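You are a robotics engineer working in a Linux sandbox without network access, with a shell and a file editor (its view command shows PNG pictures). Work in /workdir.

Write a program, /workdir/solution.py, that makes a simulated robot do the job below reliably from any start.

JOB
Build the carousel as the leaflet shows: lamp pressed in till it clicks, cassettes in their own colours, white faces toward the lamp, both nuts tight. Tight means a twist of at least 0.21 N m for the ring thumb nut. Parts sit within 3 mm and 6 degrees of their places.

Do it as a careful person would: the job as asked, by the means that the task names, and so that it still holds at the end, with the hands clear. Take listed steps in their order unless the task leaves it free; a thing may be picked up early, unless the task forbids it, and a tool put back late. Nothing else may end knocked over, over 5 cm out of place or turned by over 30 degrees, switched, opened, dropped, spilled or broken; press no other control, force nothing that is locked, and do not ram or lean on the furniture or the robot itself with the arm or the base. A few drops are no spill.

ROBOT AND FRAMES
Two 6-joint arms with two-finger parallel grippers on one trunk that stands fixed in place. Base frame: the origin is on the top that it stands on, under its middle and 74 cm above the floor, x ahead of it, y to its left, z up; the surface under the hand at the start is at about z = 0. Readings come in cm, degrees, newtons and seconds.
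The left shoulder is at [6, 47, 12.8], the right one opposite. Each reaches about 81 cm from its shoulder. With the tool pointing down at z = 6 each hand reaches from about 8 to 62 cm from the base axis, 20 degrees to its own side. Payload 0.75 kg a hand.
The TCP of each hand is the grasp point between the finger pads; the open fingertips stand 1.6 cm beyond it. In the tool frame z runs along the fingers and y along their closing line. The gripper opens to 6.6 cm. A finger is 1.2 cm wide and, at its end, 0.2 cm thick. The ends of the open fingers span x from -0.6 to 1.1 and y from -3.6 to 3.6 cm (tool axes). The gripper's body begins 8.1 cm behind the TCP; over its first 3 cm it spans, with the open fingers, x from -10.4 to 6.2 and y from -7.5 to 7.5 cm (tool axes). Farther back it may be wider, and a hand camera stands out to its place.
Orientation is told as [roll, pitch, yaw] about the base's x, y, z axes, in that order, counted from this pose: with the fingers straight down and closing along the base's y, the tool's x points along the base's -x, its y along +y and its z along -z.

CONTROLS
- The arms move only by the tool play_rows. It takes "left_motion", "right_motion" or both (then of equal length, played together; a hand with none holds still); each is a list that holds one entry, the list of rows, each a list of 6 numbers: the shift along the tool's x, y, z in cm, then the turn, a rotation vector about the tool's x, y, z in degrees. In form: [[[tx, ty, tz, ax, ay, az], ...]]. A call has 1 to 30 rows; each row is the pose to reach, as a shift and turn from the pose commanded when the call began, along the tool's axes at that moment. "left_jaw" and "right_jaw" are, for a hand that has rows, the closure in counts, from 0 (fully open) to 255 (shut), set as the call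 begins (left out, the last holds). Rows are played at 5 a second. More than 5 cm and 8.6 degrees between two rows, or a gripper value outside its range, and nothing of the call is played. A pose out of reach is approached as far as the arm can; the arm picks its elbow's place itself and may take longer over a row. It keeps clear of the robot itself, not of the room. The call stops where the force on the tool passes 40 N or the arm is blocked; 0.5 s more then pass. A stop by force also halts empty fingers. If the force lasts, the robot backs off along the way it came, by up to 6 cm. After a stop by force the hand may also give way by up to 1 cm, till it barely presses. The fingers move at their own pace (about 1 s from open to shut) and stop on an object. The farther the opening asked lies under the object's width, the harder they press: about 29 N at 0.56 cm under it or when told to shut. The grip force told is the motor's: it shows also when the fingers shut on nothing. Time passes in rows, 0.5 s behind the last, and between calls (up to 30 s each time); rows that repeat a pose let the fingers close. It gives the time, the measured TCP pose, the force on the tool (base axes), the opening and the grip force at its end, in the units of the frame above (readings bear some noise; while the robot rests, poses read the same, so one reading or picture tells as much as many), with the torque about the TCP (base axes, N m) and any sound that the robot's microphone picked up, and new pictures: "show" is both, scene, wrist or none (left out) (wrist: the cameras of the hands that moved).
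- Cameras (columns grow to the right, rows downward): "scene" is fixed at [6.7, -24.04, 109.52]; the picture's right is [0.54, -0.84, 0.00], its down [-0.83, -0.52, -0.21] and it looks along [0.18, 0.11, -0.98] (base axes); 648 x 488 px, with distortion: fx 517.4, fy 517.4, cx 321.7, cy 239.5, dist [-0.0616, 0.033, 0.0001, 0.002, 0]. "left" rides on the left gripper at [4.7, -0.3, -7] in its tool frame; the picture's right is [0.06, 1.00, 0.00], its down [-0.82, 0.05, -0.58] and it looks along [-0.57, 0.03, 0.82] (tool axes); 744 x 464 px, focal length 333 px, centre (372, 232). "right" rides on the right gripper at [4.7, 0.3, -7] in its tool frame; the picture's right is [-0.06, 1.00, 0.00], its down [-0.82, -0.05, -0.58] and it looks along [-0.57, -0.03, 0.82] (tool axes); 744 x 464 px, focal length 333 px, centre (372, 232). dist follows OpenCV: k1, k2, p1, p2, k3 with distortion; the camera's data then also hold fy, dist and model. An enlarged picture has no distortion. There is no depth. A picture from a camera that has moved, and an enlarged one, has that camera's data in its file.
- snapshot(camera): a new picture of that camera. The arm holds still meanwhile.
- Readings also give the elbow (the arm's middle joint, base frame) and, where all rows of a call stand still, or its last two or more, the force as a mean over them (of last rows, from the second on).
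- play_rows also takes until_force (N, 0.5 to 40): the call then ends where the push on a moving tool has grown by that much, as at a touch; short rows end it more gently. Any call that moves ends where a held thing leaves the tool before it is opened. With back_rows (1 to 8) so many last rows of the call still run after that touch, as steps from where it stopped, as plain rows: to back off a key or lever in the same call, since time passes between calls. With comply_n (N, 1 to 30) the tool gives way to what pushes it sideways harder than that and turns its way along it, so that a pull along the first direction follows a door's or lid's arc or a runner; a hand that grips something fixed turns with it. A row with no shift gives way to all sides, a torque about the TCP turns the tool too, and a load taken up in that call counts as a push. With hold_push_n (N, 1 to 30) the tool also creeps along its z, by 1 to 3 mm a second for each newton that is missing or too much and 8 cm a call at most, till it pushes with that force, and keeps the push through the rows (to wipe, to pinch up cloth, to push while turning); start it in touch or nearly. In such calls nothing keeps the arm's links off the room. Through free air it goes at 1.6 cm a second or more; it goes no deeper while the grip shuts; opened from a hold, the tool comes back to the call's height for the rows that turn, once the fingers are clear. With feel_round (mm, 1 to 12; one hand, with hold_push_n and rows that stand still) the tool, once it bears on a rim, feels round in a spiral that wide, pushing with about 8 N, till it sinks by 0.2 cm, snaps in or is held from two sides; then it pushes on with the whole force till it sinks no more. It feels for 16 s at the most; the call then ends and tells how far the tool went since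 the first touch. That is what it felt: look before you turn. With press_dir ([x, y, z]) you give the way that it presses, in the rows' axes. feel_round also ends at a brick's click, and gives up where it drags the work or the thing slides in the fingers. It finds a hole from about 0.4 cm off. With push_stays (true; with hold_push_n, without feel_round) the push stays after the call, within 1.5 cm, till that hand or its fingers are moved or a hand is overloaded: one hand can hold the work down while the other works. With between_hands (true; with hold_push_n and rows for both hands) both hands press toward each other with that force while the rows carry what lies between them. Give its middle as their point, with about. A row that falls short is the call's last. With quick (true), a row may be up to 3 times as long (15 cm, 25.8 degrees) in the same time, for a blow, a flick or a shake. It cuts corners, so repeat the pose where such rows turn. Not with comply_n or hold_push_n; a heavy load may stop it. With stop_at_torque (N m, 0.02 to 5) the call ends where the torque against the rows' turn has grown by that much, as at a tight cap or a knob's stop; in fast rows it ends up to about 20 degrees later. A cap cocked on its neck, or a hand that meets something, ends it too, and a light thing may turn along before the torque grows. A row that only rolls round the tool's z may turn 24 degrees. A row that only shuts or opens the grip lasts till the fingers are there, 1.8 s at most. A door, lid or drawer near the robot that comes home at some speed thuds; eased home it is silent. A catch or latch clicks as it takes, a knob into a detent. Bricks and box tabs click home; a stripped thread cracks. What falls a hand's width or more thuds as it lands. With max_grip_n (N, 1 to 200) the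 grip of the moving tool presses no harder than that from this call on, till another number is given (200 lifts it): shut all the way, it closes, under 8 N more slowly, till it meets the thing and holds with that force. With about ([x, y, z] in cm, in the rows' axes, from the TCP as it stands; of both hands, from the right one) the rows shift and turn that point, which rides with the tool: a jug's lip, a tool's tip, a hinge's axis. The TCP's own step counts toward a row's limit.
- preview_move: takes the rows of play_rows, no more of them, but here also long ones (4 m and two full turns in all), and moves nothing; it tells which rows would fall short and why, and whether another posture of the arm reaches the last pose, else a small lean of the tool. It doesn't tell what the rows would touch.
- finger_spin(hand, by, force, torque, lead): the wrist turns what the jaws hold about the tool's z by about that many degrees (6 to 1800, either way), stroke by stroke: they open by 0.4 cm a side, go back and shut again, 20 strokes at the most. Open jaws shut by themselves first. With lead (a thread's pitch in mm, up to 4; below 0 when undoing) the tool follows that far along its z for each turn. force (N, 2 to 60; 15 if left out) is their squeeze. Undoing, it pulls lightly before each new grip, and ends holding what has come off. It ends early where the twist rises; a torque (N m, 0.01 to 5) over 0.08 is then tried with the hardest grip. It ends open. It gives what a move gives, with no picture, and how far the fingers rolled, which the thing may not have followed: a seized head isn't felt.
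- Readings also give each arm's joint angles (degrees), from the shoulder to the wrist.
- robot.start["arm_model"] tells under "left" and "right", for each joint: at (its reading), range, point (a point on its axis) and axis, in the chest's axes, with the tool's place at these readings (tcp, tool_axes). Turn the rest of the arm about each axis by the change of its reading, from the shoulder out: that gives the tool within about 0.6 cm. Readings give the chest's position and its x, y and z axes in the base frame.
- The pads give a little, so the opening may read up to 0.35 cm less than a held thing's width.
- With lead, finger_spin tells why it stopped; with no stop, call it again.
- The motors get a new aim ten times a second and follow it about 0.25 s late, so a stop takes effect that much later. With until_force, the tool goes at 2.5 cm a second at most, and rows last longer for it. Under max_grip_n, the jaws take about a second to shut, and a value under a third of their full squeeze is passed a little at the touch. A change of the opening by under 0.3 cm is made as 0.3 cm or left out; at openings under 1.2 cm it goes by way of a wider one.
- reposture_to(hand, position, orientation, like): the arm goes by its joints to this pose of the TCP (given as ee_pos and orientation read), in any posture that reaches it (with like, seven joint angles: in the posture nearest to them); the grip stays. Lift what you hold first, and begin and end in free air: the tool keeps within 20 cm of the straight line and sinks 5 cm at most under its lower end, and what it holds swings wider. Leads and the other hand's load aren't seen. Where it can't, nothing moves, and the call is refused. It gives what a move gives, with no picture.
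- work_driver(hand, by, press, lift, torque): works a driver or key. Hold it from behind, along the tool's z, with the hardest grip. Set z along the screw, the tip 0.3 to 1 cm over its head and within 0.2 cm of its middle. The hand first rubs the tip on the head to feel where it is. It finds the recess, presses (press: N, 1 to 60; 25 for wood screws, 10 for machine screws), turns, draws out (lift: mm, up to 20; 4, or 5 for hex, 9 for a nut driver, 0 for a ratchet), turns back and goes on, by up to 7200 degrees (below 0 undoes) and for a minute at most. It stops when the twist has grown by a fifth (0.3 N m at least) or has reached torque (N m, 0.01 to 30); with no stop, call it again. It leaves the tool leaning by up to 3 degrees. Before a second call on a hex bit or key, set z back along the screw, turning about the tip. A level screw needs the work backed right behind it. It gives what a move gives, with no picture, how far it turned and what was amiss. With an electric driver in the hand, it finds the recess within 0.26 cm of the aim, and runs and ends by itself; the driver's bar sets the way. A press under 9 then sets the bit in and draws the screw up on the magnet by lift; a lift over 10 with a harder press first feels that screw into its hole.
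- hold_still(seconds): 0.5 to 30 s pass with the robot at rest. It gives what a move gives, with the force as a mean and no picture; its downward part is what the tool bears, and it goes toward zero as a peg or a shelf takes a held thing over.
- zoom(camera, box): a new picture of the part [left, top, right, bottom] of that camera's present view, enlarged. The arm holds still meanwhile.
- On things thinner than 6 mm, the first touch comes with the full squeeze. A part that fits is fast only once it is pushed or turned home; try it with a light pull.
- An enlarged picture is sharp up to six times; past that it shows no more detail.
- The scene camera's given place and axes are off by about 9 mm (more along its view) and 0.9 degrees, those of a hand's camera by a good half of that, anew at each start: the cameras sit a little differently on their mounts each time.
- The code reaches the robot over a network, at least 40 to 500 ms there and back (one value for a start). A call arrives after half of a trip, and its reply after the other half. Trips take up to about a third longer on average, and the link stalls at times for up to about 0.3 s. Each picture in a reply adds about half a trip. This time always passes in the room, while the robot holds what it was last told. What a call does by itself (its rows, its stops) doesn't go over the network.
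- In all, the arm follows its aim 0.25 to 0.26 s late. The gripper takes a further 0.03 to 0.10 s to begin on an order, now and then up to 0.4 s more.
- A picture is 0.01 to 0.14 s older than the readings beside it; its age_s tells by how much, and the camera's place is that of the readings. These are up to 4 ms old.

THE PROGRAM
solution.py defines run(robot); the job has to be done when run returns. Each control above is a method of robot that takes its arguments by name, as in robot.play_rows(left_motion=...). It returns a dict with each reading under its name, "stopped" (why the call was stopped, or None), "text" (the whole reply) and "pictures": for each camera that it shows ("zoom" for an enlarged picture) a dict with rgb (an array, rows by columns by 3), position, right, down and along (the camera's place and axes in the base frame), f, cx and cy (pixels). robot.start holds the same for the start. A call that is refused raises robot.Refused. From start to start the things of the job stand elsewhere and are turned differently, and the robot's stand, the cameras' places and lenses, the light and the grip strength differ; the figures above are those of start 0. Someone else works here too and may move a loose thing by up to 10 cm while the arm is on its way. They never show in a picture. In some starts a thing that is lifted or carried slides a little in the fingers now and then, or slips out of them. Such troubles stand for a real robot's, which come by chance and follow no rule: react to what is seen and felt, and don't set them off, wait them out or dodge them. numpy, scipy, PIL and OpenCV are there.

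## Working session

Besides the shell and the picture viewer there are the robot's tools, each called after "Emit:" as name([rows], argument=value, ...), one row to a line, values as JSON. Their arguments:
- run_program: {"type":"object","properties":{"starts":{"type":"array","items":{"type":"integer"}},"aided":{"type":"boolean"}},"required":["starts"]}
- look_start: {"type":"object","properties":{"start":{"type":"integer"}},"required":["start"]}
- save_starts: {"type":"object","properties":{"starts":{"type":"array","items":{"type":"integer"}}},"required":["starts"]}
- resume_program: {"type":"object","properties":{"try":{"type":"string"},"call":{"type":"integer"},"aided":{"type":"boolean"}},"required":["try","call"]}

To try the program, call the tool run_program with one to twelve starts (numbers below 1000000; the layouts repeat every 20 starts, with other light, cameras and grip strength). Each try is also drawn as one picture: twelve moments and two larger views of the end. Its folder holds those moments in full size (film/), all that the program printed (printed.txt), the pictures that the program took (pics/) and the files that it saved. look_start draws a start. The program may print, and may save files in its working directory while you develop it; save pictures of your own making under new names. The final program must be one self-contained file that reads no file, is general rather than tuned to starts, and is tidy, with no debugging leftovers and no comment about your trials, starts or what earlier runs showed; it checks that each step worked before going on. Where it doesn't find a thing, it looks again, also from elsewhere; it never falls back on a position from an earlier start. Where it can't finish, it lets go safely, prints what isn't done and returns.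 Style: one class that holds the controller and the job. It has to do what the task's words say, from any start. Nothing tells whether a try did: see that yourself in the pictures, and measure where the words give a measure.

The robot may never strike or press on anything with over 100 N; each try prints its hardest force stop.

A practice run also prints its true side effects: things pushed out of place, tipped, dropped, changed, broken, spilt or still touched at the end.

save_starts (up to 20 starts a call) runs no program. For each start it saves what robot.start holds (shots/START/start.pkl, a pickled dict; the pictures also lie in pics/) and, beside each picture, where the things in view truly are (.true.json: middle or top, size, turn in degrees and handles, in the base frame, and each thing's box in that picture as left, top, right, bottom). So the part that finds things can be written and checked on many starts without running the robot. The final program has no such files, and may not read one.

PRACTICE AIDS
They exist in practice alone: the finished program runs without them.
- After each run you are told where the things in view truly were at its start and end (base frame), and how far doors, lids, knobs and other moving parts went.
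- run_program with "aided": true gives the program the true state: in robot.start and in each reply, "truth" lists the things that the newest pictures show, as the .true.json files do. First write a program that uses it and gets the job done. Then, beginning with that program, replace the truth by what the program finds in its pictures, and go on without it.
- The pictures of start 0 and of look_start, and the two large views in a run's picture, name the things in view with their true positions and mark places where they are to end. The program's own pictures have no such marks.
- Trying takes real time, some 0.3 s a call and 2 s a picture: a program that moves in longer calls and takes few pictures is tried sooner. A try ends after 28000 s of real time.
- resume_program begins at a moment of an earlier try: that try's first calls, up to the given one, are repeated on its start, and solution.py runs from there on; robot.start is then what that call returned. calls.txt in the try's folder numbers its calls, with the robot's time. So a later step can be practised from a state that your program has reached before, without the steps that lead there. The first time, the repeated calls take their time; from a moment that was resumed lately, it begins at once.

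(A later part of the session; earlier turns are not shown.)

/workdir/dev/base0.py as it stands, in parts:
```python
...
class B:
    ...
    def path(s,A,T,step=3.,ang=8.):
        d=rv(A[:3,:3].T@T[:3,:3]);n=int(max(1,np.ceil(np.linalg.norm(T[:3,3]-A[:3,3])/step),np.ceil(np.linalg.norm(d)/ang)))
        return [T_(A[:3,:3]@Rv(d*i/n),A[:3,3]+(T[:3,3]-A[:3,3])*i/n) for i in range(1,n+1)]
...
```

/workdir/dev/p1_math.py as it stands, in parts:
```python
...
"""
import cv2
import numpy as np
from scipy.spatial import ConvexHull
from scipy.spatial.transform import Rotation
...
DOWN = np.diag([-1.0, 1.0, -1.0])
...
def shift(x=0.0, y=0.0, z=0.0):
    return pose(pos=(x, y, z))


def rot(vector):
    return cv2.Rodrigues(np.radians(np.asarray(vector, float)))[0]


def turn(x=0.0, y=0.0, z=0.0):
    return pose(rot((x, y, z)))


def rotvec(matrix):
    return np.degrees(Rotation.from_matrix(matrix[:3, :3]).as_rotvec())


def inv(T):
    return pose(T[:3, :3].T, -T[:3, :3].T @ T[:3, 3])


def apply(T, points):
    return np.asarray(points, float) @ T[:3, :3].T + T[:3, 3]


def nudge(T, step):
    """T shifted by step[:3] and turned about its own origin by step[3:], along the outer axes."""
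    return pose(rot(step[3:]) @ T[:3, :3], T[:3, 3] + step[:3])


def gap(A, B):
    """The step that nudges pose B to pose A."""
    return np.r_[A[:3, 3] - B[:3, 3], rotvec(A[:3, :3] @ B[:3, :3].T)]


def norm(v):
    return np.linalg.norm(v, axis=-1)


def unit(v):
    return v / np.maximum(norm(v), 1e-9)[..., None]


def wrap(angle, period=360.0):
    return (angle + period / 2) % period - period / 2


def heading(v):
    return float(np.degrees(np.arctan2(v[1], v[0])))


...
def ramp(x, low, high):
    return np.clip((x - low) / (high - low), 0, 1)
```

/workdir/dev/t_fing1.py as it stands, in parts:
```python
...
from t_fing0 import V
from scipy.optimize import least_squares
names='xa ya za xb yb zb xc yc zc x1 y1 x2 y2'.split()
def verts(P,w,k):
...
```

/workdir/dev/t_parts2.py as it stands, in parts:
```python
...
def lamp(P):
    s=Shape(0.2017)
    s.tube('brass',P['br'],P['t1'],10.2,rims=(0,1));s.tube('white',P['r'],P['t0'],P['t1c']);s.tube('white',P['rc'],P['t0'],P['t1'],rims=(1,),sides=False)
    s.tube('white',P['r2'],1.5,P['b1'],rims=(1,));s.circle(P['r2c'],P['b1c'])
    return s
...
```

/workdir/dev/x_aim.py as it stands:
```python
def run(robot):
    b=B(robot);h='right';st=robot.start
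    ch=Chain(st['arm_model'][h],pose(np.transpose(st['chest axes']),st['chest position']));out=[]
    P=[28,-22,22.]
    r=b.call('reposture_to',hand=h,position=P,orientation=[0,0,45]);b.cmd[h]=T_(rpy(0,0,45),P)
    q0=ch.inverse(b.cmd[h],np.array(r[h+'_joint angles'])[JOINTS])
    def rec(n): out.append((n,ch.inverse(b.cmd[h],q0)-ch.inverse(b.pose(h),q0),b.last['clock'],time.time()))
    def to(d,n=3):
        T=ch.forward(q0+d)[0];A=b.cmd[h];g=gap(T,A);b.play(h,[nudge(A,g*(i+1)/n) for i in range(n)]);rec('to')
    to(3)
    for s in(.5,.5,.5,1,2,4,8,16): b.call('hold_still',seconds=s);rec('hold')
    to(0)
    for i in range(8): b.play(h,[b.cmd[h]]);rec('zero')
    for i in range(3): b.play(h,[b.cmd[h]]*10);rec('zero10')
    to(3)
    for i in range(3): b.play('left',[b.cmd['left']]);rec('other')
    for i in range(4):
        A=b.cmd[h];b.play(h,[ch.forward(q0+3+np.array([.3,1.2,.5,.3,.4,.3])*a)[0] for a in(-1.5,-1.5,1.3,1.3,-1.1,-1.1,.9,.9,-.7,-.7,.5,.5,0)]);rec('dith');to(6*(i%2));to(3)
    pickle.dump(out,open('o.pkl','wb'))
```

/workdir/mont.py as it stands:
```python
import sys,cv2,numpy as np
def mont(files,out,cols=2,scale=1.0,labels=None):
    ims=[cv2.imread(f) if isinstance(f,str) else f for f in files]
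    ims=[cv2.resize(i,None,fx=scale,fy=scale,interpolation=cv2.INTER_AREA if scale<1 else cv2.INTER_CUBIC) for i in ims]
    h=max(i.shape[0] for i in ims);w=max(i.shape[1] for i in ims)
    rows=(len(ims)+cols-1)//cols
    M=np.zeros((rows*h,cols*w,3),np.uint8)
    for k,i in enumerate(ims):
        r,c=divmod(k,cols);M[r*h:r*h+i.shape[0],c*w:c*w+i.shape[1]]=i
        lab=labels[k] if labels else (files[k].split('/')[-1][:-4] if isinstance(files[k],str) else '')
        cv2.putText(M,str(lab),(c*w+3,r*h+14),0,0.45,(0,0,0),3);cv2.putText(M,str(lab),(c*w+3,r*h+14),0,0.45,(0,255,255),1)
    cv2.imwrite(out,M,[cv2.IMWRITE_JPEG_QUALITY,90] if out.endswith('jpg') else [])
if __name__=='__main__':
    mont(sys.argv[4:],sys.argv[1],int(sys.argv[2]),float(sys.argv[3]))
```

View /workdir/v/a.jpg

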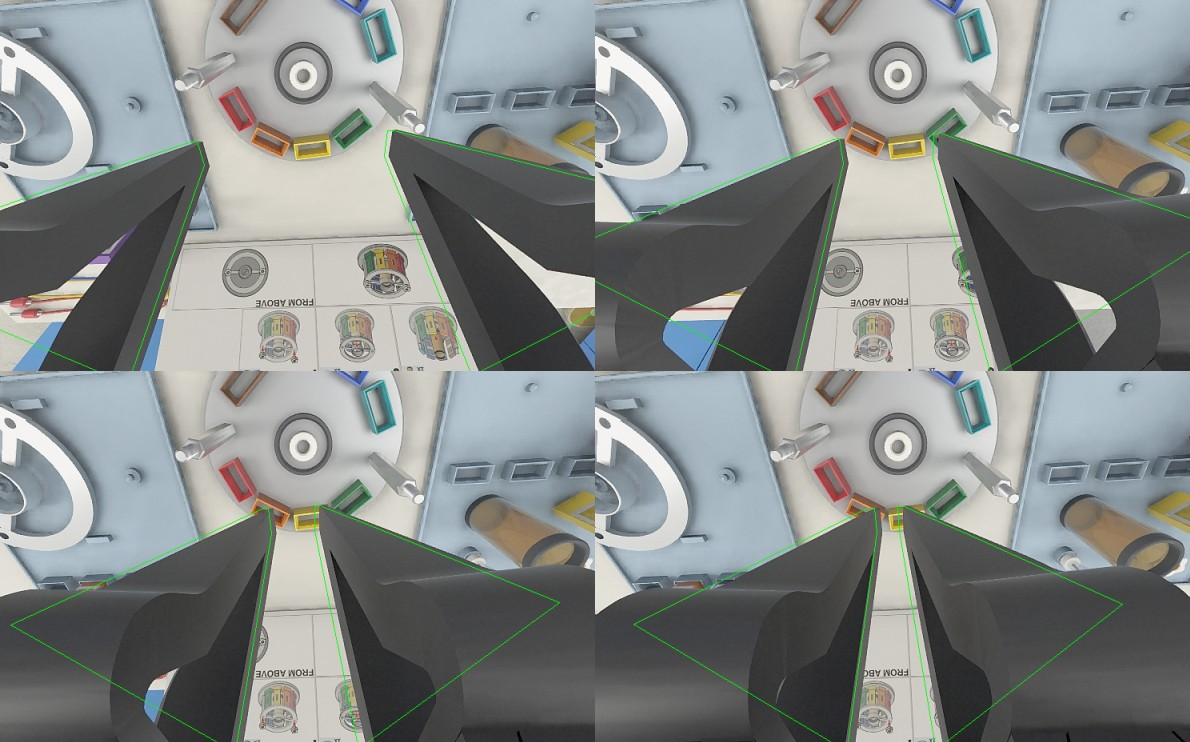

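```bash
cd /workdir; mkdir -p dev/old; cp dev/p[1-4]*.py dev/lib.py dev/ba.py dev/old/; mv dev/t_*.py dev/x_aim.py dev/base_res*.pkl dev/old/; rm dev/p[2-4]*.py
python3 - <<'E'
s=open('/workdir/dev/p1_math.py').read()
s=s.replace('import cv2\n','from types import SimpleNamespace as Record\n\nimport cv2\n').replace('from scipy.spatial import','from scipy.optimize import least_squares\nfrom scipy.spatial import')
s=s.rstrip()+'''


def polar(radius, angle, z=0.0):
    radius, angle, z = np.broadcast_arrays(radius, np.radians(angle), z)
    return np.stack([radius * np.cos(angle), radius * np.sin(angle), z], -1)
'''
open('/workdir/dev/p1_math.py','w').write(s)
E
cat > dev/p2_shape.py <<'E'


# ---------------------------------------------------------------- models: solids, and edges to look for

SPACING = 0.22
HUES = {"brown": 19, "purple": 272, "blue": 229, "teal": 183, "green": 134, "yellow": 51, "orange": 24, "red": 356}
STUFFS = ["unknown", "metal", "grey", "white", "black", "brass", "amber", *HUES]


def line(a, b):
    a, b = np.asarray(a, float), np.asarray(b, float)
    n = max(2, int(norm(b - a) / SPACING))
    return [("edge", a + np.outer((np.arange(n) + 0.7) / (n + 0.4), b - a), np.tile(unit(b - a), (n, 1)))]


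def lines(starts, ends):
    return [part for a, b in zip(starts, ends) for part in line(a, b)]


def loop(corners):
    return lines(corners, np.roll(corners, -1, 0))


def curve(points):
    return [("edge", points, unit(np.roll(points, -1, 0) - np.roll(points, 1, 0)))]


def circle(radius, z, x=0.0):
    angles = np.linspace(0, 360, max(20, int(2 * np.pi * radius / SPACING)), endpoint=False)
    return curve(polar(radius, angles, z) + [x, 0, 0])


def rectangle(x, y, z, frame=np.eye(4)):
    return apply(frame, [[-x, -y, z], [x, -y, z], [x, y, z], [-x, y, z]])


def hull(stuff, *corners):
    return [("hull", np.unique(ConvexHull(np.concatenate(corners)).equations.round(6), axis=0), stuff)]


def block(stuff, x, y, z0, z1, frame=np.eye(4)):
    return hull(stuff, rectangle(x, y, z0, frame), rectangle(x, y, z1, frame))


def tube(stuff, radius, z0, z1, bore=0.0, x=0.0, rims=(0, 1), sides=True):
    parts = [("tube", np.array([x, 0]), radius, bore, z0, z1, stuff)]
    for k in rims:
        parts += circle(radius, (z0, z1)[k], x)
    return parts + [("wall", np.array([x, 0]), radius, z0, z1)] * sides


def model(parts):
    kinds = {kind: [part[1:] for part in parts if part[0] == kind] for kind in ("edge", "hull", "tube", "wall")}
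    points, ways = (np.concatenate(a) for a in zip(*kinds["edge"]))
    return Record(points=points, ways=ways, hulls=kinds["hull"], tubes=kinds["tube"], walls=kinds["wall"],
                  middle=(points.min(0) + points.max(0)) / 2, size=np.ptp(points, axis=0))


def outline(shape, eye):
    """Points on the edges and their directions, with the round walls' sides as seen from the eye."""
    parts = [("edge", shape.points, shape.ways)]
    for at, radius, z0, z1 in shape.walls:
        away = eye[:2] - at
        if norm(away) > 1.3 * radius:
            for side in (-1, 1):
                p = at + polar(radius, heading(away) + side * np.degrees(np.arccos(radius / norm(away))))[:2]
                parts += line([*p, z0], [*p, z1])
    return np.concatenate([part[1] for part in parts]), np.concatenate([part[2] for part in parts])


def cast(shape, T, eye, rays):
    """How far along each ray the shape's first solid lies, and what it is made of."""
    eye, rays = apply(inv(T), eye), rays @ T[:3, :3]
    depth, made_of = np.full(len(rays), np.inf), np.zeros(len(rays), int)

    def keep(enter, leave, stuff):
        hit = (enter < leave) & (enter > 0) & (enter < depth)
        depth[hit], made_of[hit] = enter[hit], STUFFS.index(stuff)

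    with np.errstate(all="ignore"):
        for planes, stuff in shape.hulls:
            rate = planes[:, :3] @ rays.T
            t = -(planes[:, :3] @ eye + planes[:, 3])[:, None] / rate
            keep(np.where(rate < 0, t, -np.inf).max(0), np.where(rate >= 0, t, np.inf).min(0), stuff)
        flat = (rays[:, :2] ** 2).sum(1)
        for at, radius, bore, z0, z1, stuff in shape.tubes:
            e = eye[:2] - at
            middle = -(rays[:, :2] @ e) / flat
            miss = e @ e / flat - middle ** 2
            half = np.sqrt(radius ** 2 / flat - miss)
            a, b = (z0 - eye[2]) / rays[:, 2], (z1 - eye[2]) / rays[:, 2]
            enter = np.maximum(np.minimum(a, b), middle - half)
            leave = np.minimum(np.maximum(a, b), middle + half)
            if bore:
                half = np.sqrt(bore ** 2 / flat - miss)
                enter = np.where(np.abs(enter - middle) < half, middle + half, enter)
            keep(enter, leave, stuff)
    return depth, made_of


# ---------------------------------------------------------------- the carousel's parts (origins under their middles)

SLOT_ANGLES = {"brown": 144, "purple": 108, "blue": 72, "teal": 36,
               "green": -36, "yellow": -72, "orange": -108, "red": -144}
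PITCH_RADIUS = 7.6
PLATE_TOP, SLOT_TOP, SOCKET_TOP, POST_TOP, STUD_TOP = 2.0, 3.97, 3.48, 12.2, 14.4


def slot(colour):
    """Where a cassette stands on the base; its white face, on its -y side, looks at the lamp."""
    return turn(z=SLOT_ANGLES[colour] - 90) @ shift(0, PITCH_RADIUS, PLATE_TOP)


def base_model():
    parts = tube("grey", 10.09, 0.47, 1.76, sides=False) + circle(9.9, PLATE_TOP)
    for colour in SLOT_ANGLES:
        F, top = slot(colour), SLOT_TOP - PLATE_TOP
        for side in (-1, 1):
            parts += block(colour, 1.945, 0.146, 0, top - 0.1, F @ shift(y=0.79 * side))
            parts += block(colour, 0.152, 0.937, 0, top - 0.1, F @ shift(x=1.793 * side))
        foot, rim = rectangle(1.945, 0.937, 0, F), rectangle(1.945, 0.937, top, F)
        parts += loop(foot) + loop(rim) + lines(foot, rim)
        parts += loop(rectangle(1.641, 0.644, 0, F)) + loop(rectangle(1.641, 0.644, 1.66, F))
    parts += tube("black", 2.873, PLATE_TOP, 2.77, bore=2.41, sides=False) + circle(2.41, PLATE_TOP)
    parts += tube("white", 1.335, PLATE_TOP, 3.34, bore=0.73, rims=(1,)) + circle(0.73, SOCKET_TOP)
    for x in (-PITCH_RADIUS, PITCH_RADIUS):
        foot, top = (polar(0.752, np.arange(6) * 60, z) + [x, 0, 0] for z in (PLATE_TOP, 12.05))
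        parts += tube("metal", 0.64, PLATE_TOP, 12.05, x=x, rims=(), sides=False) + lines(foot, top) + loop(top)
        parts += tube("metal", 0.39, 12.05, 14.25, x=x, rims=()) + circle(0.3, 14.35, x)
    return model(parts)


def cassette_model(colour):
    foot, low, top = rectangle(1.48, 0.48, 0), rectangle(1.6, 0.6, 0.2), rectangle(1.6, 0.6, 10)
    parts = hull(colour, foot, low, top) + loop(foot) + loop(top) + lines(low, top)
    for stuff, x, y, z0, z1 in (("white", 1.46, -0.61, 2.3, 9.61), (colour, 1.05, -0.62, 2.9, 5.2),
                                (colour, 1.05, -0.62, 6.7, 9.0), ("black", 0.4, 0.61, 4.5, 7.5)):
        parts += block(stuff, x, 0.05, z0, z1, shift(y=y - 0.05 * np.sign(y)))
        parts += loop(np.array([[-x, y, z0], [x, y, z0], [x, y, z1], [-x, y, z1]]))
    return model(parts)


def lamp_model():
    return model(tube("brass", 0.45, 9.9, 10.2) + tube("white", 0.95, 7.9, 9.75) + tube("white", 0.8, 9.75, 9.9, rims=(1,))
                 + tube("white", 0.95, 1.2, 2.7))


def sleeve_model():
    return model(tube("black", 2.3, 0, 1.05, bore=1.9) + tube("black", 2.3, 10.2, 11.15, bore=1.9) + circle(1.9, 11.2)
                 + tube("amber", 2.19, 1.05, 10.2, bore=1.9, rims=()))


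def ring_model():
    parts = tube("metal", 8.7, 0, 0.8, bore=6.58, sides=False) + circle(6.58, 0) + circle(6.58, 0.8)
    parts += tube("metal", 2.857, 0, 2.4, bore=2.466) + circle(2.466, 0) + circle(2.466, 2.0) + circle(2.72, 2.4)
    for side in (-1, 1):
        F = shift(x=4.7 * side)
        parts += block("metal", 1.9, 0.57, 0, 0.78, F) + circle(0.48, 0.8, PITCH_RADIUS * side)
        parts += line([8.79 * side, -1.1, 0.8], [8.79 * side, 1.1, 0.8])
        for y in (-0.57, 0.57):
            parts += lines(*(apply(F, [[x, y, 0], [x, y, 0.78]]) for x in (-1.8, 1.7)))
    return model(parts)


def nut_model():
    angles = np.arange(60) * 6.0 + 3
    radii = 1.42 + 0.16 * np.cos(np.radians(5 * angles))
    low, high = polar(radii, angles, 0.52), polar(radii, angles, 1.5)
    parts = curve(low) + curve(high) + curve(polar(radii - 0.16, angles, 1.64))
    for k in range(5):
        lobe = np.arange(-4, 4) + 12 * k
        parts += hull("white", low[lobe], high[lobe], [[0, 0, 0.52], [0, 0, 1.5]])
    parts += tube("white", 1.26, 0.52, 1.64, rims=(), sides=False) + tube("brass", 1.05, 0, 0.3, rims=(0,))
    return model(parts + tube("brass", 0.55, 1.5, 1.7, rims=(1,), sides=False) + circle(0.36, 1.68))


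def finger_corners(width, side):
    """In the tool's frame: a fingertip's four corners, then the finger's far inner and near outer edges higher up."""
    corners = np.array([[0.797, 0.219, 1.615], [0.797, -0.01, 1.62], [-0.182, -0.01, 1.62], [-0.182, 0.219, 1.615],
                        [-2.015, 0.514, -3.5], [1.464, 1.543, -1.5]])
    return (corners + [0, width / 2, 0]) * [1, side, 1]


def fingers_model(width):
    parts = []
    for side in (-1, 1):
        c = finger_corners(width, side)
        parts += hull("black", c) + lines(c[[1, 1, 2, 0]], c[[0, 2, 4, 5]])
    return model(parts)
E
cat > dev/p3_vision.py <<'E'


# ---------------------------------------------------------------- pictures

def camera_pose(picture):
    """The camera's pose as the picture tells it: x right, y down, z along the view."""
    axes = np.c_[picture["right"], picture["down"], picture["along"]]
    return pose(Rotation.from_matrix(axes).as_matrix(), picture["position"])


def make_view(picture):
    rgb = np.ascontiguousarray(picture["rgb"])
    f, centre = picture["f"], np.array([picture["cx"], picture["cy"]]) - 0.5
    if picture.get("dist") is not None:
        given, plain = ([[f, 0, centre[0]], [0, fy, centre[1]], [0, 0, 1]] for fy in (picture.get("fy", f), f))
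        rgb = cv2.undistort(rgb, np.array(given), np.array(picture["dist"], float), None, np.array(plain))
    return Record(rgb=rgb.astype(np.float32), f=f, centre=centre, size=np.array(rgb.shape[1::-1]),
                  pose=camera_pose(picture), tint=np.ones(3), hidden=np.zeros(rgb.shape[:2], np.uint8), maps={})


def project(view, points):
    local = apply(inv(view.pose), points)
    return view.f * local[..., :2] / np.maximum(local[..., 2:], 0.1) + view.centre


def rays(view, pixels):
    flat = (np.asarray(pixels, float) - view.centre) / view.f
    return unit(np.concatenate([flat, np.ones_like(flat[..., :1])], -1)) @ view.pose[:3, :3].T


def pick(image, pixels):
    index = np.clip(np.rint(pixels), 0, np.array(image.shape[1::-1]) - 1).astype(int)
    return image[index[..., 1], index[..., 0]]


def sample(image, pixels):
    pixels = pixels.astype(np.float32)
    return cv2.remap(image, pixels[..., 0], pixels[..., 1], cv2.INTER_LINEAR, borderMode=cv2.BORDER_REPLICATE)


def shows(view, pixels, margin=1):
    return ((pixels >= margin) & (pixels <= view.size - 1 - margin)).all(-1) & (pick(view.hidden, pixels) == 0)


def hide(view, pixels, margin=3):
    corners = cv2.convexHull(np.clip(pixels, -5000, 5000).round().astype(np.int32))
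    cv2.fillConvexPoly(view.hidden, corners, 1)
    cv2.polylines(view.hidden, [corners], True, 1, 2 * margin + 1)


def hide_fingers(view, tool, width):
    for side in (-1, 1):
        pixels = project(view, apply(tool, finger_corners(width, side)))
        inner = pixels[4] + (pixels[4] - pixels[2])
        hide(view, np.r_[pixels, [inner]])
        hide(view, np.array([pixels[5], inner, pixels[5] + [900 * side, -30], inner + [900 * side, 0]]))


def likeness(view, stuff):
    """For each pixel, from 0 to 1, how much it looks like that stuff."""
    if "hsv" not in view.maps:
        smooth = cv2.GaussianBlur(view.rgb, (0, 0), 0.8) / np.float32(255 * view.tint)
        view.maps["hsv"] = cv2.split(cv2.cvtColor(smooth, cv2.COLOR_RGB2HSV))
    if stuff not in view.maps:
        view.maps[stuff] = colour_likeness(stuff, *view.maps["hsv"]).astype(np.float32)
    return view.maps[stuff]


def colour_likeness(stuff, hue, sat, val):
    def hue_near(centre, width):
        return ramp(np.abs(wrap(hue - centre)), 1.6 * width, width) * ramp(val, 0.05, 0.10)

    if stuff == "black":
        return ramp(val, 0.45, 0.28)
    if stuff == "white":
        return ramp(sat, 0.30, 0.18) * ramp(val, 0.25, 0.40)
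    if stuff in ("grey", "metal"):
        return ramp(sat, 0.35, 0.20) if stuff == "grey" else ramp(sat, 0.6, 0.4)
    if stuff == "brass":
        return hue_near(40, 14) * ramp(sat, 0.35, 0.5)
    if stuff == "amber":
        return hue_near(32, 14) * ramp(sat, 0.15, 0.3)
    width, low = {"brown": (11, 0.25), "orange": (10, 0.4), "red": (10, 0.3), "yellow": (10, 0.35), "green": (22, 0.2),
                  "teal": (11, 0.3), "blue": (10, 0.35), "purple": (17, 0.2)}[stuff]
    return hue_near(HUES[stuff], width) * ramp(sat, low, low + 0.15)


# ---------------------------------------------------------------- laying a model on the pictures' edges

def visible_edges(view, shape, T, others=(), most=900):
    """A model's edge points that the view should show, and what lies on either side of each."""
    eye = view.pose[:3, 3]
    points, ways = outline(shape, apply(inv(T), eye))
    world = apply(T, points)
    pixels, far = project(view, world), norm(world - eye)
    along = project(view, world + 0.01 * ways @ T[:3, :3].T) - pixels
    keep = np.flatnonzero(shows(view, pixels, 3) & (norm(along) * far / view.f > 0.001))
    keep = keep[cast(shape, T, eye, unit(world[keep] - eye))[0] > far[keep] - 0.12]
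    keep = keep[np.linspace(0, len(keep) - 1, min(most, len(keep))).astype(int)]
    across = unit(along[keep])[:, ::-1] * [-1, 1]
    beside = rays(view, np.concatenate([pixels[keep] + side * across for side in (-1.5, 1.5)]))
    depth, made_of = cast(shape, T, eye, beside)
    clear = np.ones(len(keep), bool)
    for other, place in others:
        nearer = cast(other, place, eye, beside)[0]
        clear &= (nearer.reshape(2, -1) > far[keep] - 0.1).all(0)
        made_of[nearer < depth] = 0
    return Record(view=view, points=points[keep[clear]], pixels=pixels[keep[clear]], across=across[clear],
                  stuffs=made_of.reshape(2, -1)[:, clear])


def scan(edges, reach):
    """Note the picture's edges across each model point, and how well their colours suit it."""
    view, pad = edges.view, 3
    steps = np.arange(-reach - pad, reach + pad + 1)
    track = edges.pixels[:, None] + steps[:, None] * edges.across[:, None]
    along = edges.across[:, None, ::-1] * [1, -1]
    colours = np.sqrt(sum(sample(view.rgb, track + k * along) for k in (-2, -1, 0, 1, 2)) / 5 + 8)
    slope = norm(colours[:, 2:] - colours[:, :-2])
    before, here, after = slope[:, 1:-3], slope[:, 2:-2], slope[:, 3:-1]
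    fraction = (after - before) / np.maximum(4 * here - 2 * (before + after), 1e-6)
    edges.offsets = steps[pad:-pad] + np.clip(fraction, -0.5, 0.5)
    edges.strength = np.where((here >= before) & (here > after), here ** 2 / (here ** 2 + 0.8 ** 2) + 0.04 * here, 0)
    edges.strength *= shows(view, track[:, pad:-pad])
    far, near = (np.s_[:, :-2 * pad], np.s_[:, 2 * pad:]), (np.s_[:, 1:-5], np.s_[:, 5:-1])
    for k in (0, 1):
        for index in set(edges.stuffs[k]) - {0}:
            rows = edges.stuffs[k] == index
            like = sample(likeness(view, STUFFS[index]), track[rows])
            edges.strength[rows] *= 0.03 + np.maximum(like[far[k]], like[near[k]])
            if STUFFS[index] not in ("metal", "grey", "white"):
                border = (edges.stuffs[1 - k][rows] != index)[:, None]
                edges.strength[rows] *= np.where(border, 1 - 0.8 * like[far[1 - k]], 1)
    return edges


def match(edges, T, blur):
    """How far each point lies from its edge (pixels), how sure that is, and how it changes as T is nudged."""
    view, arm = edges.view, edges.points @ T[:3, :3].T
    local = apply(inv(view.pose), arm + T[:3, 3])
    moved = ((project(view, arm + T[:3, 3]) - edges.pixels) * edges.across).sum(1)
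    apart = edges.offsets - moved[:, None]
    odds = edges.strength * np.exp(-0.5 * (apart / blur) ** 2)
    total = odds.sum(1)
    grad = np.c_[edges.across, -(edges.across * local[:, :2]).sum(1) / local[:, 2]] * view.f / local[:, 2:]
    grad = grad @ view.pose[:3, :3].T
    return (odds * apart).sum(1) / (total + 1e-9), total / (total + 0.15), np.c_[grad, np.radians(np.cross(arm, grad))]


def fit(views, shape, start, spread, reach=12, others=(), expect=None):
    """The pose that lays a model on the views' edges, the share of its edges found, and the pose's uncertainty.

    It is sought within `reach` pixels of `start`; `spread` is how far it may lie from `expect`.
    """
    T, expect = start, start if expect is None else expect
    prior = np.diag(1 / np.asarray(spread, float) ** 2)
    blurs = [0.9, 0.9]
    while blurs[0] < reach / 2.2:
        blurs.insert(0, blurs[0] * 1.8)
    for blur in blurs:
        sets = [visible_edges(view, shape, T, others, 900 if blur < 2 else 450) for view in views]
        sets = [scan(edges, int(3 * blur + 2)) for edges in sets if len(edges.points) > 8]
        if not sets:
            return Record(pose=start, share=0.0, doubt=np.asarray(spread, float))
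        for _ in range(5):
            miss, sure, slope = (np.concatenate(a) for a in zip(*(match(edges, T, blur) for edges in sets)))
            weight = sure / (1.5 * blur) ** 2
            info = slope.T @ (slope * weight[:, None]) + prior
            T = nudge(T, np.linalg.solve(info, slope.T @ (weight * miss) + prior @ gap(expect, T)))
    return Record(pose=T, share=float(np.mean(sure * (np.abs(miss) < 1.2))), doubt=np.sqrt(np.diag(np.linalg.inv(info))))


def sweep(views, shape, poses, shifts, others=(), step=0.3):
    """How well the model's borders suit the views, for each pose and each shift of it."""
    total, count = np.zeros((2, len(poses), len(shifts)))
    for i, T in enumerate(poses):
        for view in views:
            edges = visible_edges(view, shape, T, others, 160)
            border = edges.stuffs[0] != edges.stuffs[1]
            if border.sum() < 8:
                continue
            world, stuffs = apply(T, edges.points[border]), edges.stuffs[:, border]
            aside = edges.across[border] * np.maximum(1.5, step * view.f / norm(world - view.pose[:3, 3]))[:, None]
            pixels = project(view, world + shifts[:, None])
            sides = (pixels - aside, pixels + aside)
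            suit = ramp(norm(np.sqrt(pick(view.rgb, sides[0]) + 8) - np.sqrt(pick(view.rgb, sides[1]) + 8)), 0.3, 2.0)
            for k in (0, 1):
                for index in set(stuffs[k]) - {0}:
                    rows, like = stuffs[k] == index, likeness(view, STUFFS[index])
                    suit[:, rows] *= pick(like, sides[k][:, rows])
                    if STUFFS[index] not in ("metal", "grey", "white"):
                        suit[:, rows] *= 1 - 0.8 * pick(like, sides[1 - k][:, rows])
            seen = shows(view, pixels)
            total[i] += (suit * seen).sum(1)
            count[i] += seen.sum(1)
    return total / (count + 20)


def grid(reach, step):
    ticks = np.arange(-round(reach / step), round(reach / step) + 1) * step
    return np.array([[x, y, 0.0] for x in ticks for y in ticks])
E
cat > dev/p4_arm.py <<'E'


# ---------------------------------------------------------------- the arms' kinematics

JOINTS = [0, 1, 3, 4, 5, 6]
WRIST_REACH = 58.5


def make_arm(name, start):
    """`q` are the joints as read, `aim` as commanded; `offsets` and `mount` turn readings into true poses."""
    chain, chest = start["arm_model"][name], pose(np.transpose(start["chest axes"]), start["chest position"])
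    points = apply(chest, np.array(chain["point"])[JOINTS])
    home = chest @ pose(Rotation.from_matrix(np.transpose(chain["tool_axes"])).as_matrix(), chain["tcp"])
    return Record(name=name, side=np.sign(points[1, 1]), shoulder=points[1], points=points, home=home,
                  axes=unit(np.array(chain["axis"], float)[JOINTS]) @ chest[:3, :3].T,
                  zero=np.array(chain["at"], float)[JOINTS], limits=np.array(chain["range"], float)[JOINTS],
                  wrist=apply(inv(home), points[4]), offsets=np.zeros(6), mount=None, told_mount=None, tint=np.ones(3),
                  q=None, aim=None, width=None, force=None, load=None, grip=None)


def forward(arm, q):
    """The tool's pose, how each joint nudges it (per degree), and the joints' places."""
    T, axes, points = np.eye(4), [], []
    for axis, point, angle in zip(arm.axes, arm.points, q - arm.zero):
        axes.append(T[:3, :3] @ axis)
        points.append(apply(T, point))
        R = rot(axis * angle)
        T = T @ pose(R, point - R @ point)
    T, axes, points = T @ arm.home, np.array(axes), np.array(points)
    return T, np.c_[np.radians(np.cross(axes, T[:3, 3] - points)), axes].T, points


def tool_pose(arm, q=None):
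    """Where the tool truly is at these readings."""
    return forward(arm, (arm.q if q is None else q) + arm.offsets)[0]


def solve(arm, T, seed=None):
    """The joint readings that truly put the tool at T, with the elbow up and the wrist bent down; None if there are none."""
    wrist = apply(T, arm.wrist) - arm.shoulder
    if norm(wrist) > WRIST_REACH + 1.7:
        return None
    if seed is None:
        waist = heading(wrist)
        seed = np.array([-arm.side * 0 + waist, 0, 90, 0, 90, 0])
        seed[0] = arm.zero[0] + wrap(waist - heading(arm.points[4] - arm.shoulder)) * arm.axes[0, 2]
        start = forward(arm, seed)[0]
        seed[5] = rotvec(inv(start) @ T)[2]
    q = seed + arm.offsets
    for _ in range(40):
        now, slope, _ = forward(arm, q)
        miss = gap(T, now)
        if norm(miss) < 0.003:
            q -= arm.offsets
            q[5] = wrap(q[5])
            return q if (q > arm.limits[:, 0] + 3).all() and (q < arm.limits[:, 1] - 3).all() else None
        step = np.linalg.solve(slope.T @ slope + 1e-4 * np.eye(6), slope.T @ miss)
        q += step * min(1, 25 / np.abs(step).max())
    return None


def within_reach(arm, T, pivot, reach=WRIST_REACH):
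    """T, leant toward the shoulder about a pivot (in the tool's frame) as little as the arm needs."""
    point = apply(T, pivot)
    axis = unit(np.cross(point - arm.shoulder, [0, 0, 1]))
    for angle in np.arange(0, 70, 0.5):
        leant = shift(*point) @ turn(*axis * angle) @ shift(*-point) @ T
        if norm(apply(leant, arm.wrist) - arm.shoulder) <= reach:
            break
    return leant


def slack(arm, q):
    """The middle and the half width of the band within which each joint's command leaves it at rest."""
    T, _, points = forward(arm, q)
    out = norm((points[4] - arm.shoulder)[:2])
    droop = 0.55 * T[:3, 2] @ unit((points[4] - arm.shoulder) * [1, 1, 0])
    return (np.array([0, -0.045 * (out - 13), -0.35, 0, -0.05 - droop, 0]),
            np.array([0.14, 0.4 + 0.014 * out, 0.28, 0.17, 0.27, 0.14]))
E
cat > dev/lib.py <<'E'
import os,pickle,sys,json,glob,time
_d=os.path.dirname(os.path.abspath(__file__))
sys.path.insert(0,os.path.dirname(_d))
for _f in sorted(glob.glob(_d+'/p[0-9]*.py')): exec(compile(open(_f).read(),_f,'exec'))
from mont import mont
np.set_printoptions(precision=2,suppress=True,linewidth=170)
def draw(view,items,scale=1,others=(),img=None,mask=False):
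    im=cv2.resize(view.rgb.astype(np.uint8)[:,:,::-1],None,fx=scale,fy=scale,interpolation=cv2.INTER_CUBIC) if img is None else img
    if mask: im[cv2.resize(view.hidden,im.shape[1::-1])>0,2]=120
    for shape,T in items:
        e=visible_edges(view,shape,T,others,3000)
        if not len(e.points): continue
        m,s,_=match(scan(e,4),T,0.9)
        for p,mm,ss in zip(e.pixels,m,s):
            q=(p+0.5)*scale-0.5
            cv2.circle(im,(int(q[0]*8),int(q[1]*8)),6,(0,255,0) if ss>0.5 and abs(mm)<1.2 else (255,0,255),-1,cv2.LINE_AA,3)
    return im
def truth(s):
    th=[]
    for f in sorted(glob.glob(f'{_d}/../shots/{s%20}/pics/*.true.json')):
        for t in json.load(open(f))['things']:
            if all(x['name']!=t['name'] or x['centre']!=t['centre'] for x in th): th.append(t)
    return th
def at(t): return shift(t['centre'][0],t['centre'][1],t['foot_top_z'][0])@turn(z=t['yaw'])
E
cat > dev/t1.py <<'E'
from lib import *
st=pickle.load(open('shots/0/start.pkl','rb'));print(st['arm_model']['left']['axis'][0],st['arm_model']['left']['at'])
for h in('left','right'):
    a=make_arm(h,st);print(a.wrist,a.side)
    for p in([30,0,20],[20,-40,10],[10,0,12],[40,20,10]):
      for yaw in(0,100,-150):
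        q=solve(a,pose(rot([0,0,yaw])@DOWN,p))
        if q is not None: print(h,p,yaw,q)
# fingers
G=[]
for s in range(20):
    st=pickle.load(open(f'shots/{s}/start.pkl','rb'))
    for h in('left','right'):
        v=make_view(st['pictures'][h]);v.pose=inv(pose(Rotation.from_euler('xyz',st[h+'_orientation'],degrees=True).as_matrix()@DOWN,st[h+'_ee_pos']))@v.pose
        r=fit([v],fingers_model(6.61),np.eye(4),[.4,.4,.4,.5,.5,.5],40);G.append(np.r_[gap(r.pose,np.eye(4)),r.share])
G=np.array(G);print(G[:,6]);ok=G[:,6]>.6;print(G[ok].mean(0),G[ok].std(0),r.doubt)
E
python3 dev/t1.py
```

```text
[0.0, 0.0, -1.0] [41.49, 11.21, 0.0, 76.4, 0.01, 93.06, 41.42]
[ -0.01   0.   -19.97] 1.0
left [30, 0, 20] 0 [ 62.95  40.11  34.29   0.04 105.61  62.91]
left [30, 0, 20] 100 [ 62.96  40.06  34.39   0.01 105.51 162.92]
left [30, 0, 20] -150 [ 62.97  40.12  34.28  -0.05 105.6  -87.09]
left [10, 0, 12] 0 [85.13 24.2  76.85  0.04 78.95 85.08]
left [10, 0, 12] -150 [ 85.15  24.22  76.82  -0.05  78.98 -64.88]
left [40, 20, 10] 0 [38.46 18.08 90.38  0.02 71.57 38.41]
left [40, 20, 10] 100 [ 38.47  18.05  90.43   0.02  71.48 138.41]
left [40, 20, 10] -150 [  38.49   18.06   90.41   -0.05   71.51 -111.55]
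[ -0.01   0.   -19.97] -1.0
right [30, 0, 20] 0 [ 62.93  40.07  34.35   0.04 105.59  62.9 ]
right [30, 0, 20] 100 [ 62.95  40.05  34.39  -0.03 105.59 -37.1 ]
right [30, 0, 20] -150 [  62.94   39.96   34.57   -0.03  105.44 -147.11]
right [20, -40, 10] 0 [ 26.52 -34.96 146.12   0.02  68.89  26.47]
right [20, -40, 10] 100 [ 26.57 -35.   146.14  -0.05  68.88 -73.45]
right [10, 0, 12] 0 [85.11 24.18 76.87  0.04 78.95 85.06]
right [10, 0, 12] 100 [ 85.14  24.19  76.86  -0.02  78.99 -14.9 ]
right [10, 0, 12] -150 [  85.14   24.14   76.94   -0.04   78.89 -124.9 ]
[0.85 0.9  0.85 0.86 0.86 0.89 0.85 0.9  0.86 0.85 0.88 0.88 0.87 0.89 0.88 0.9  0.83 0.89 0.88 0.9  0.86 0.89 0.86 0.88 0.85 0.82 0.87 0.85 0.89 0.85 0.85 0.86 0.88
 0.9  0.84 0.9  0.88 0.88 0.89 0.9 ]
[0.04 0.03 0.11 0.01 0.35 0.01 0.87] [0.46 0.33 0.46 0.26 0.25 0.32 0.02] [0.01 0.01 0.02 0.21 0.24 0.16]
```

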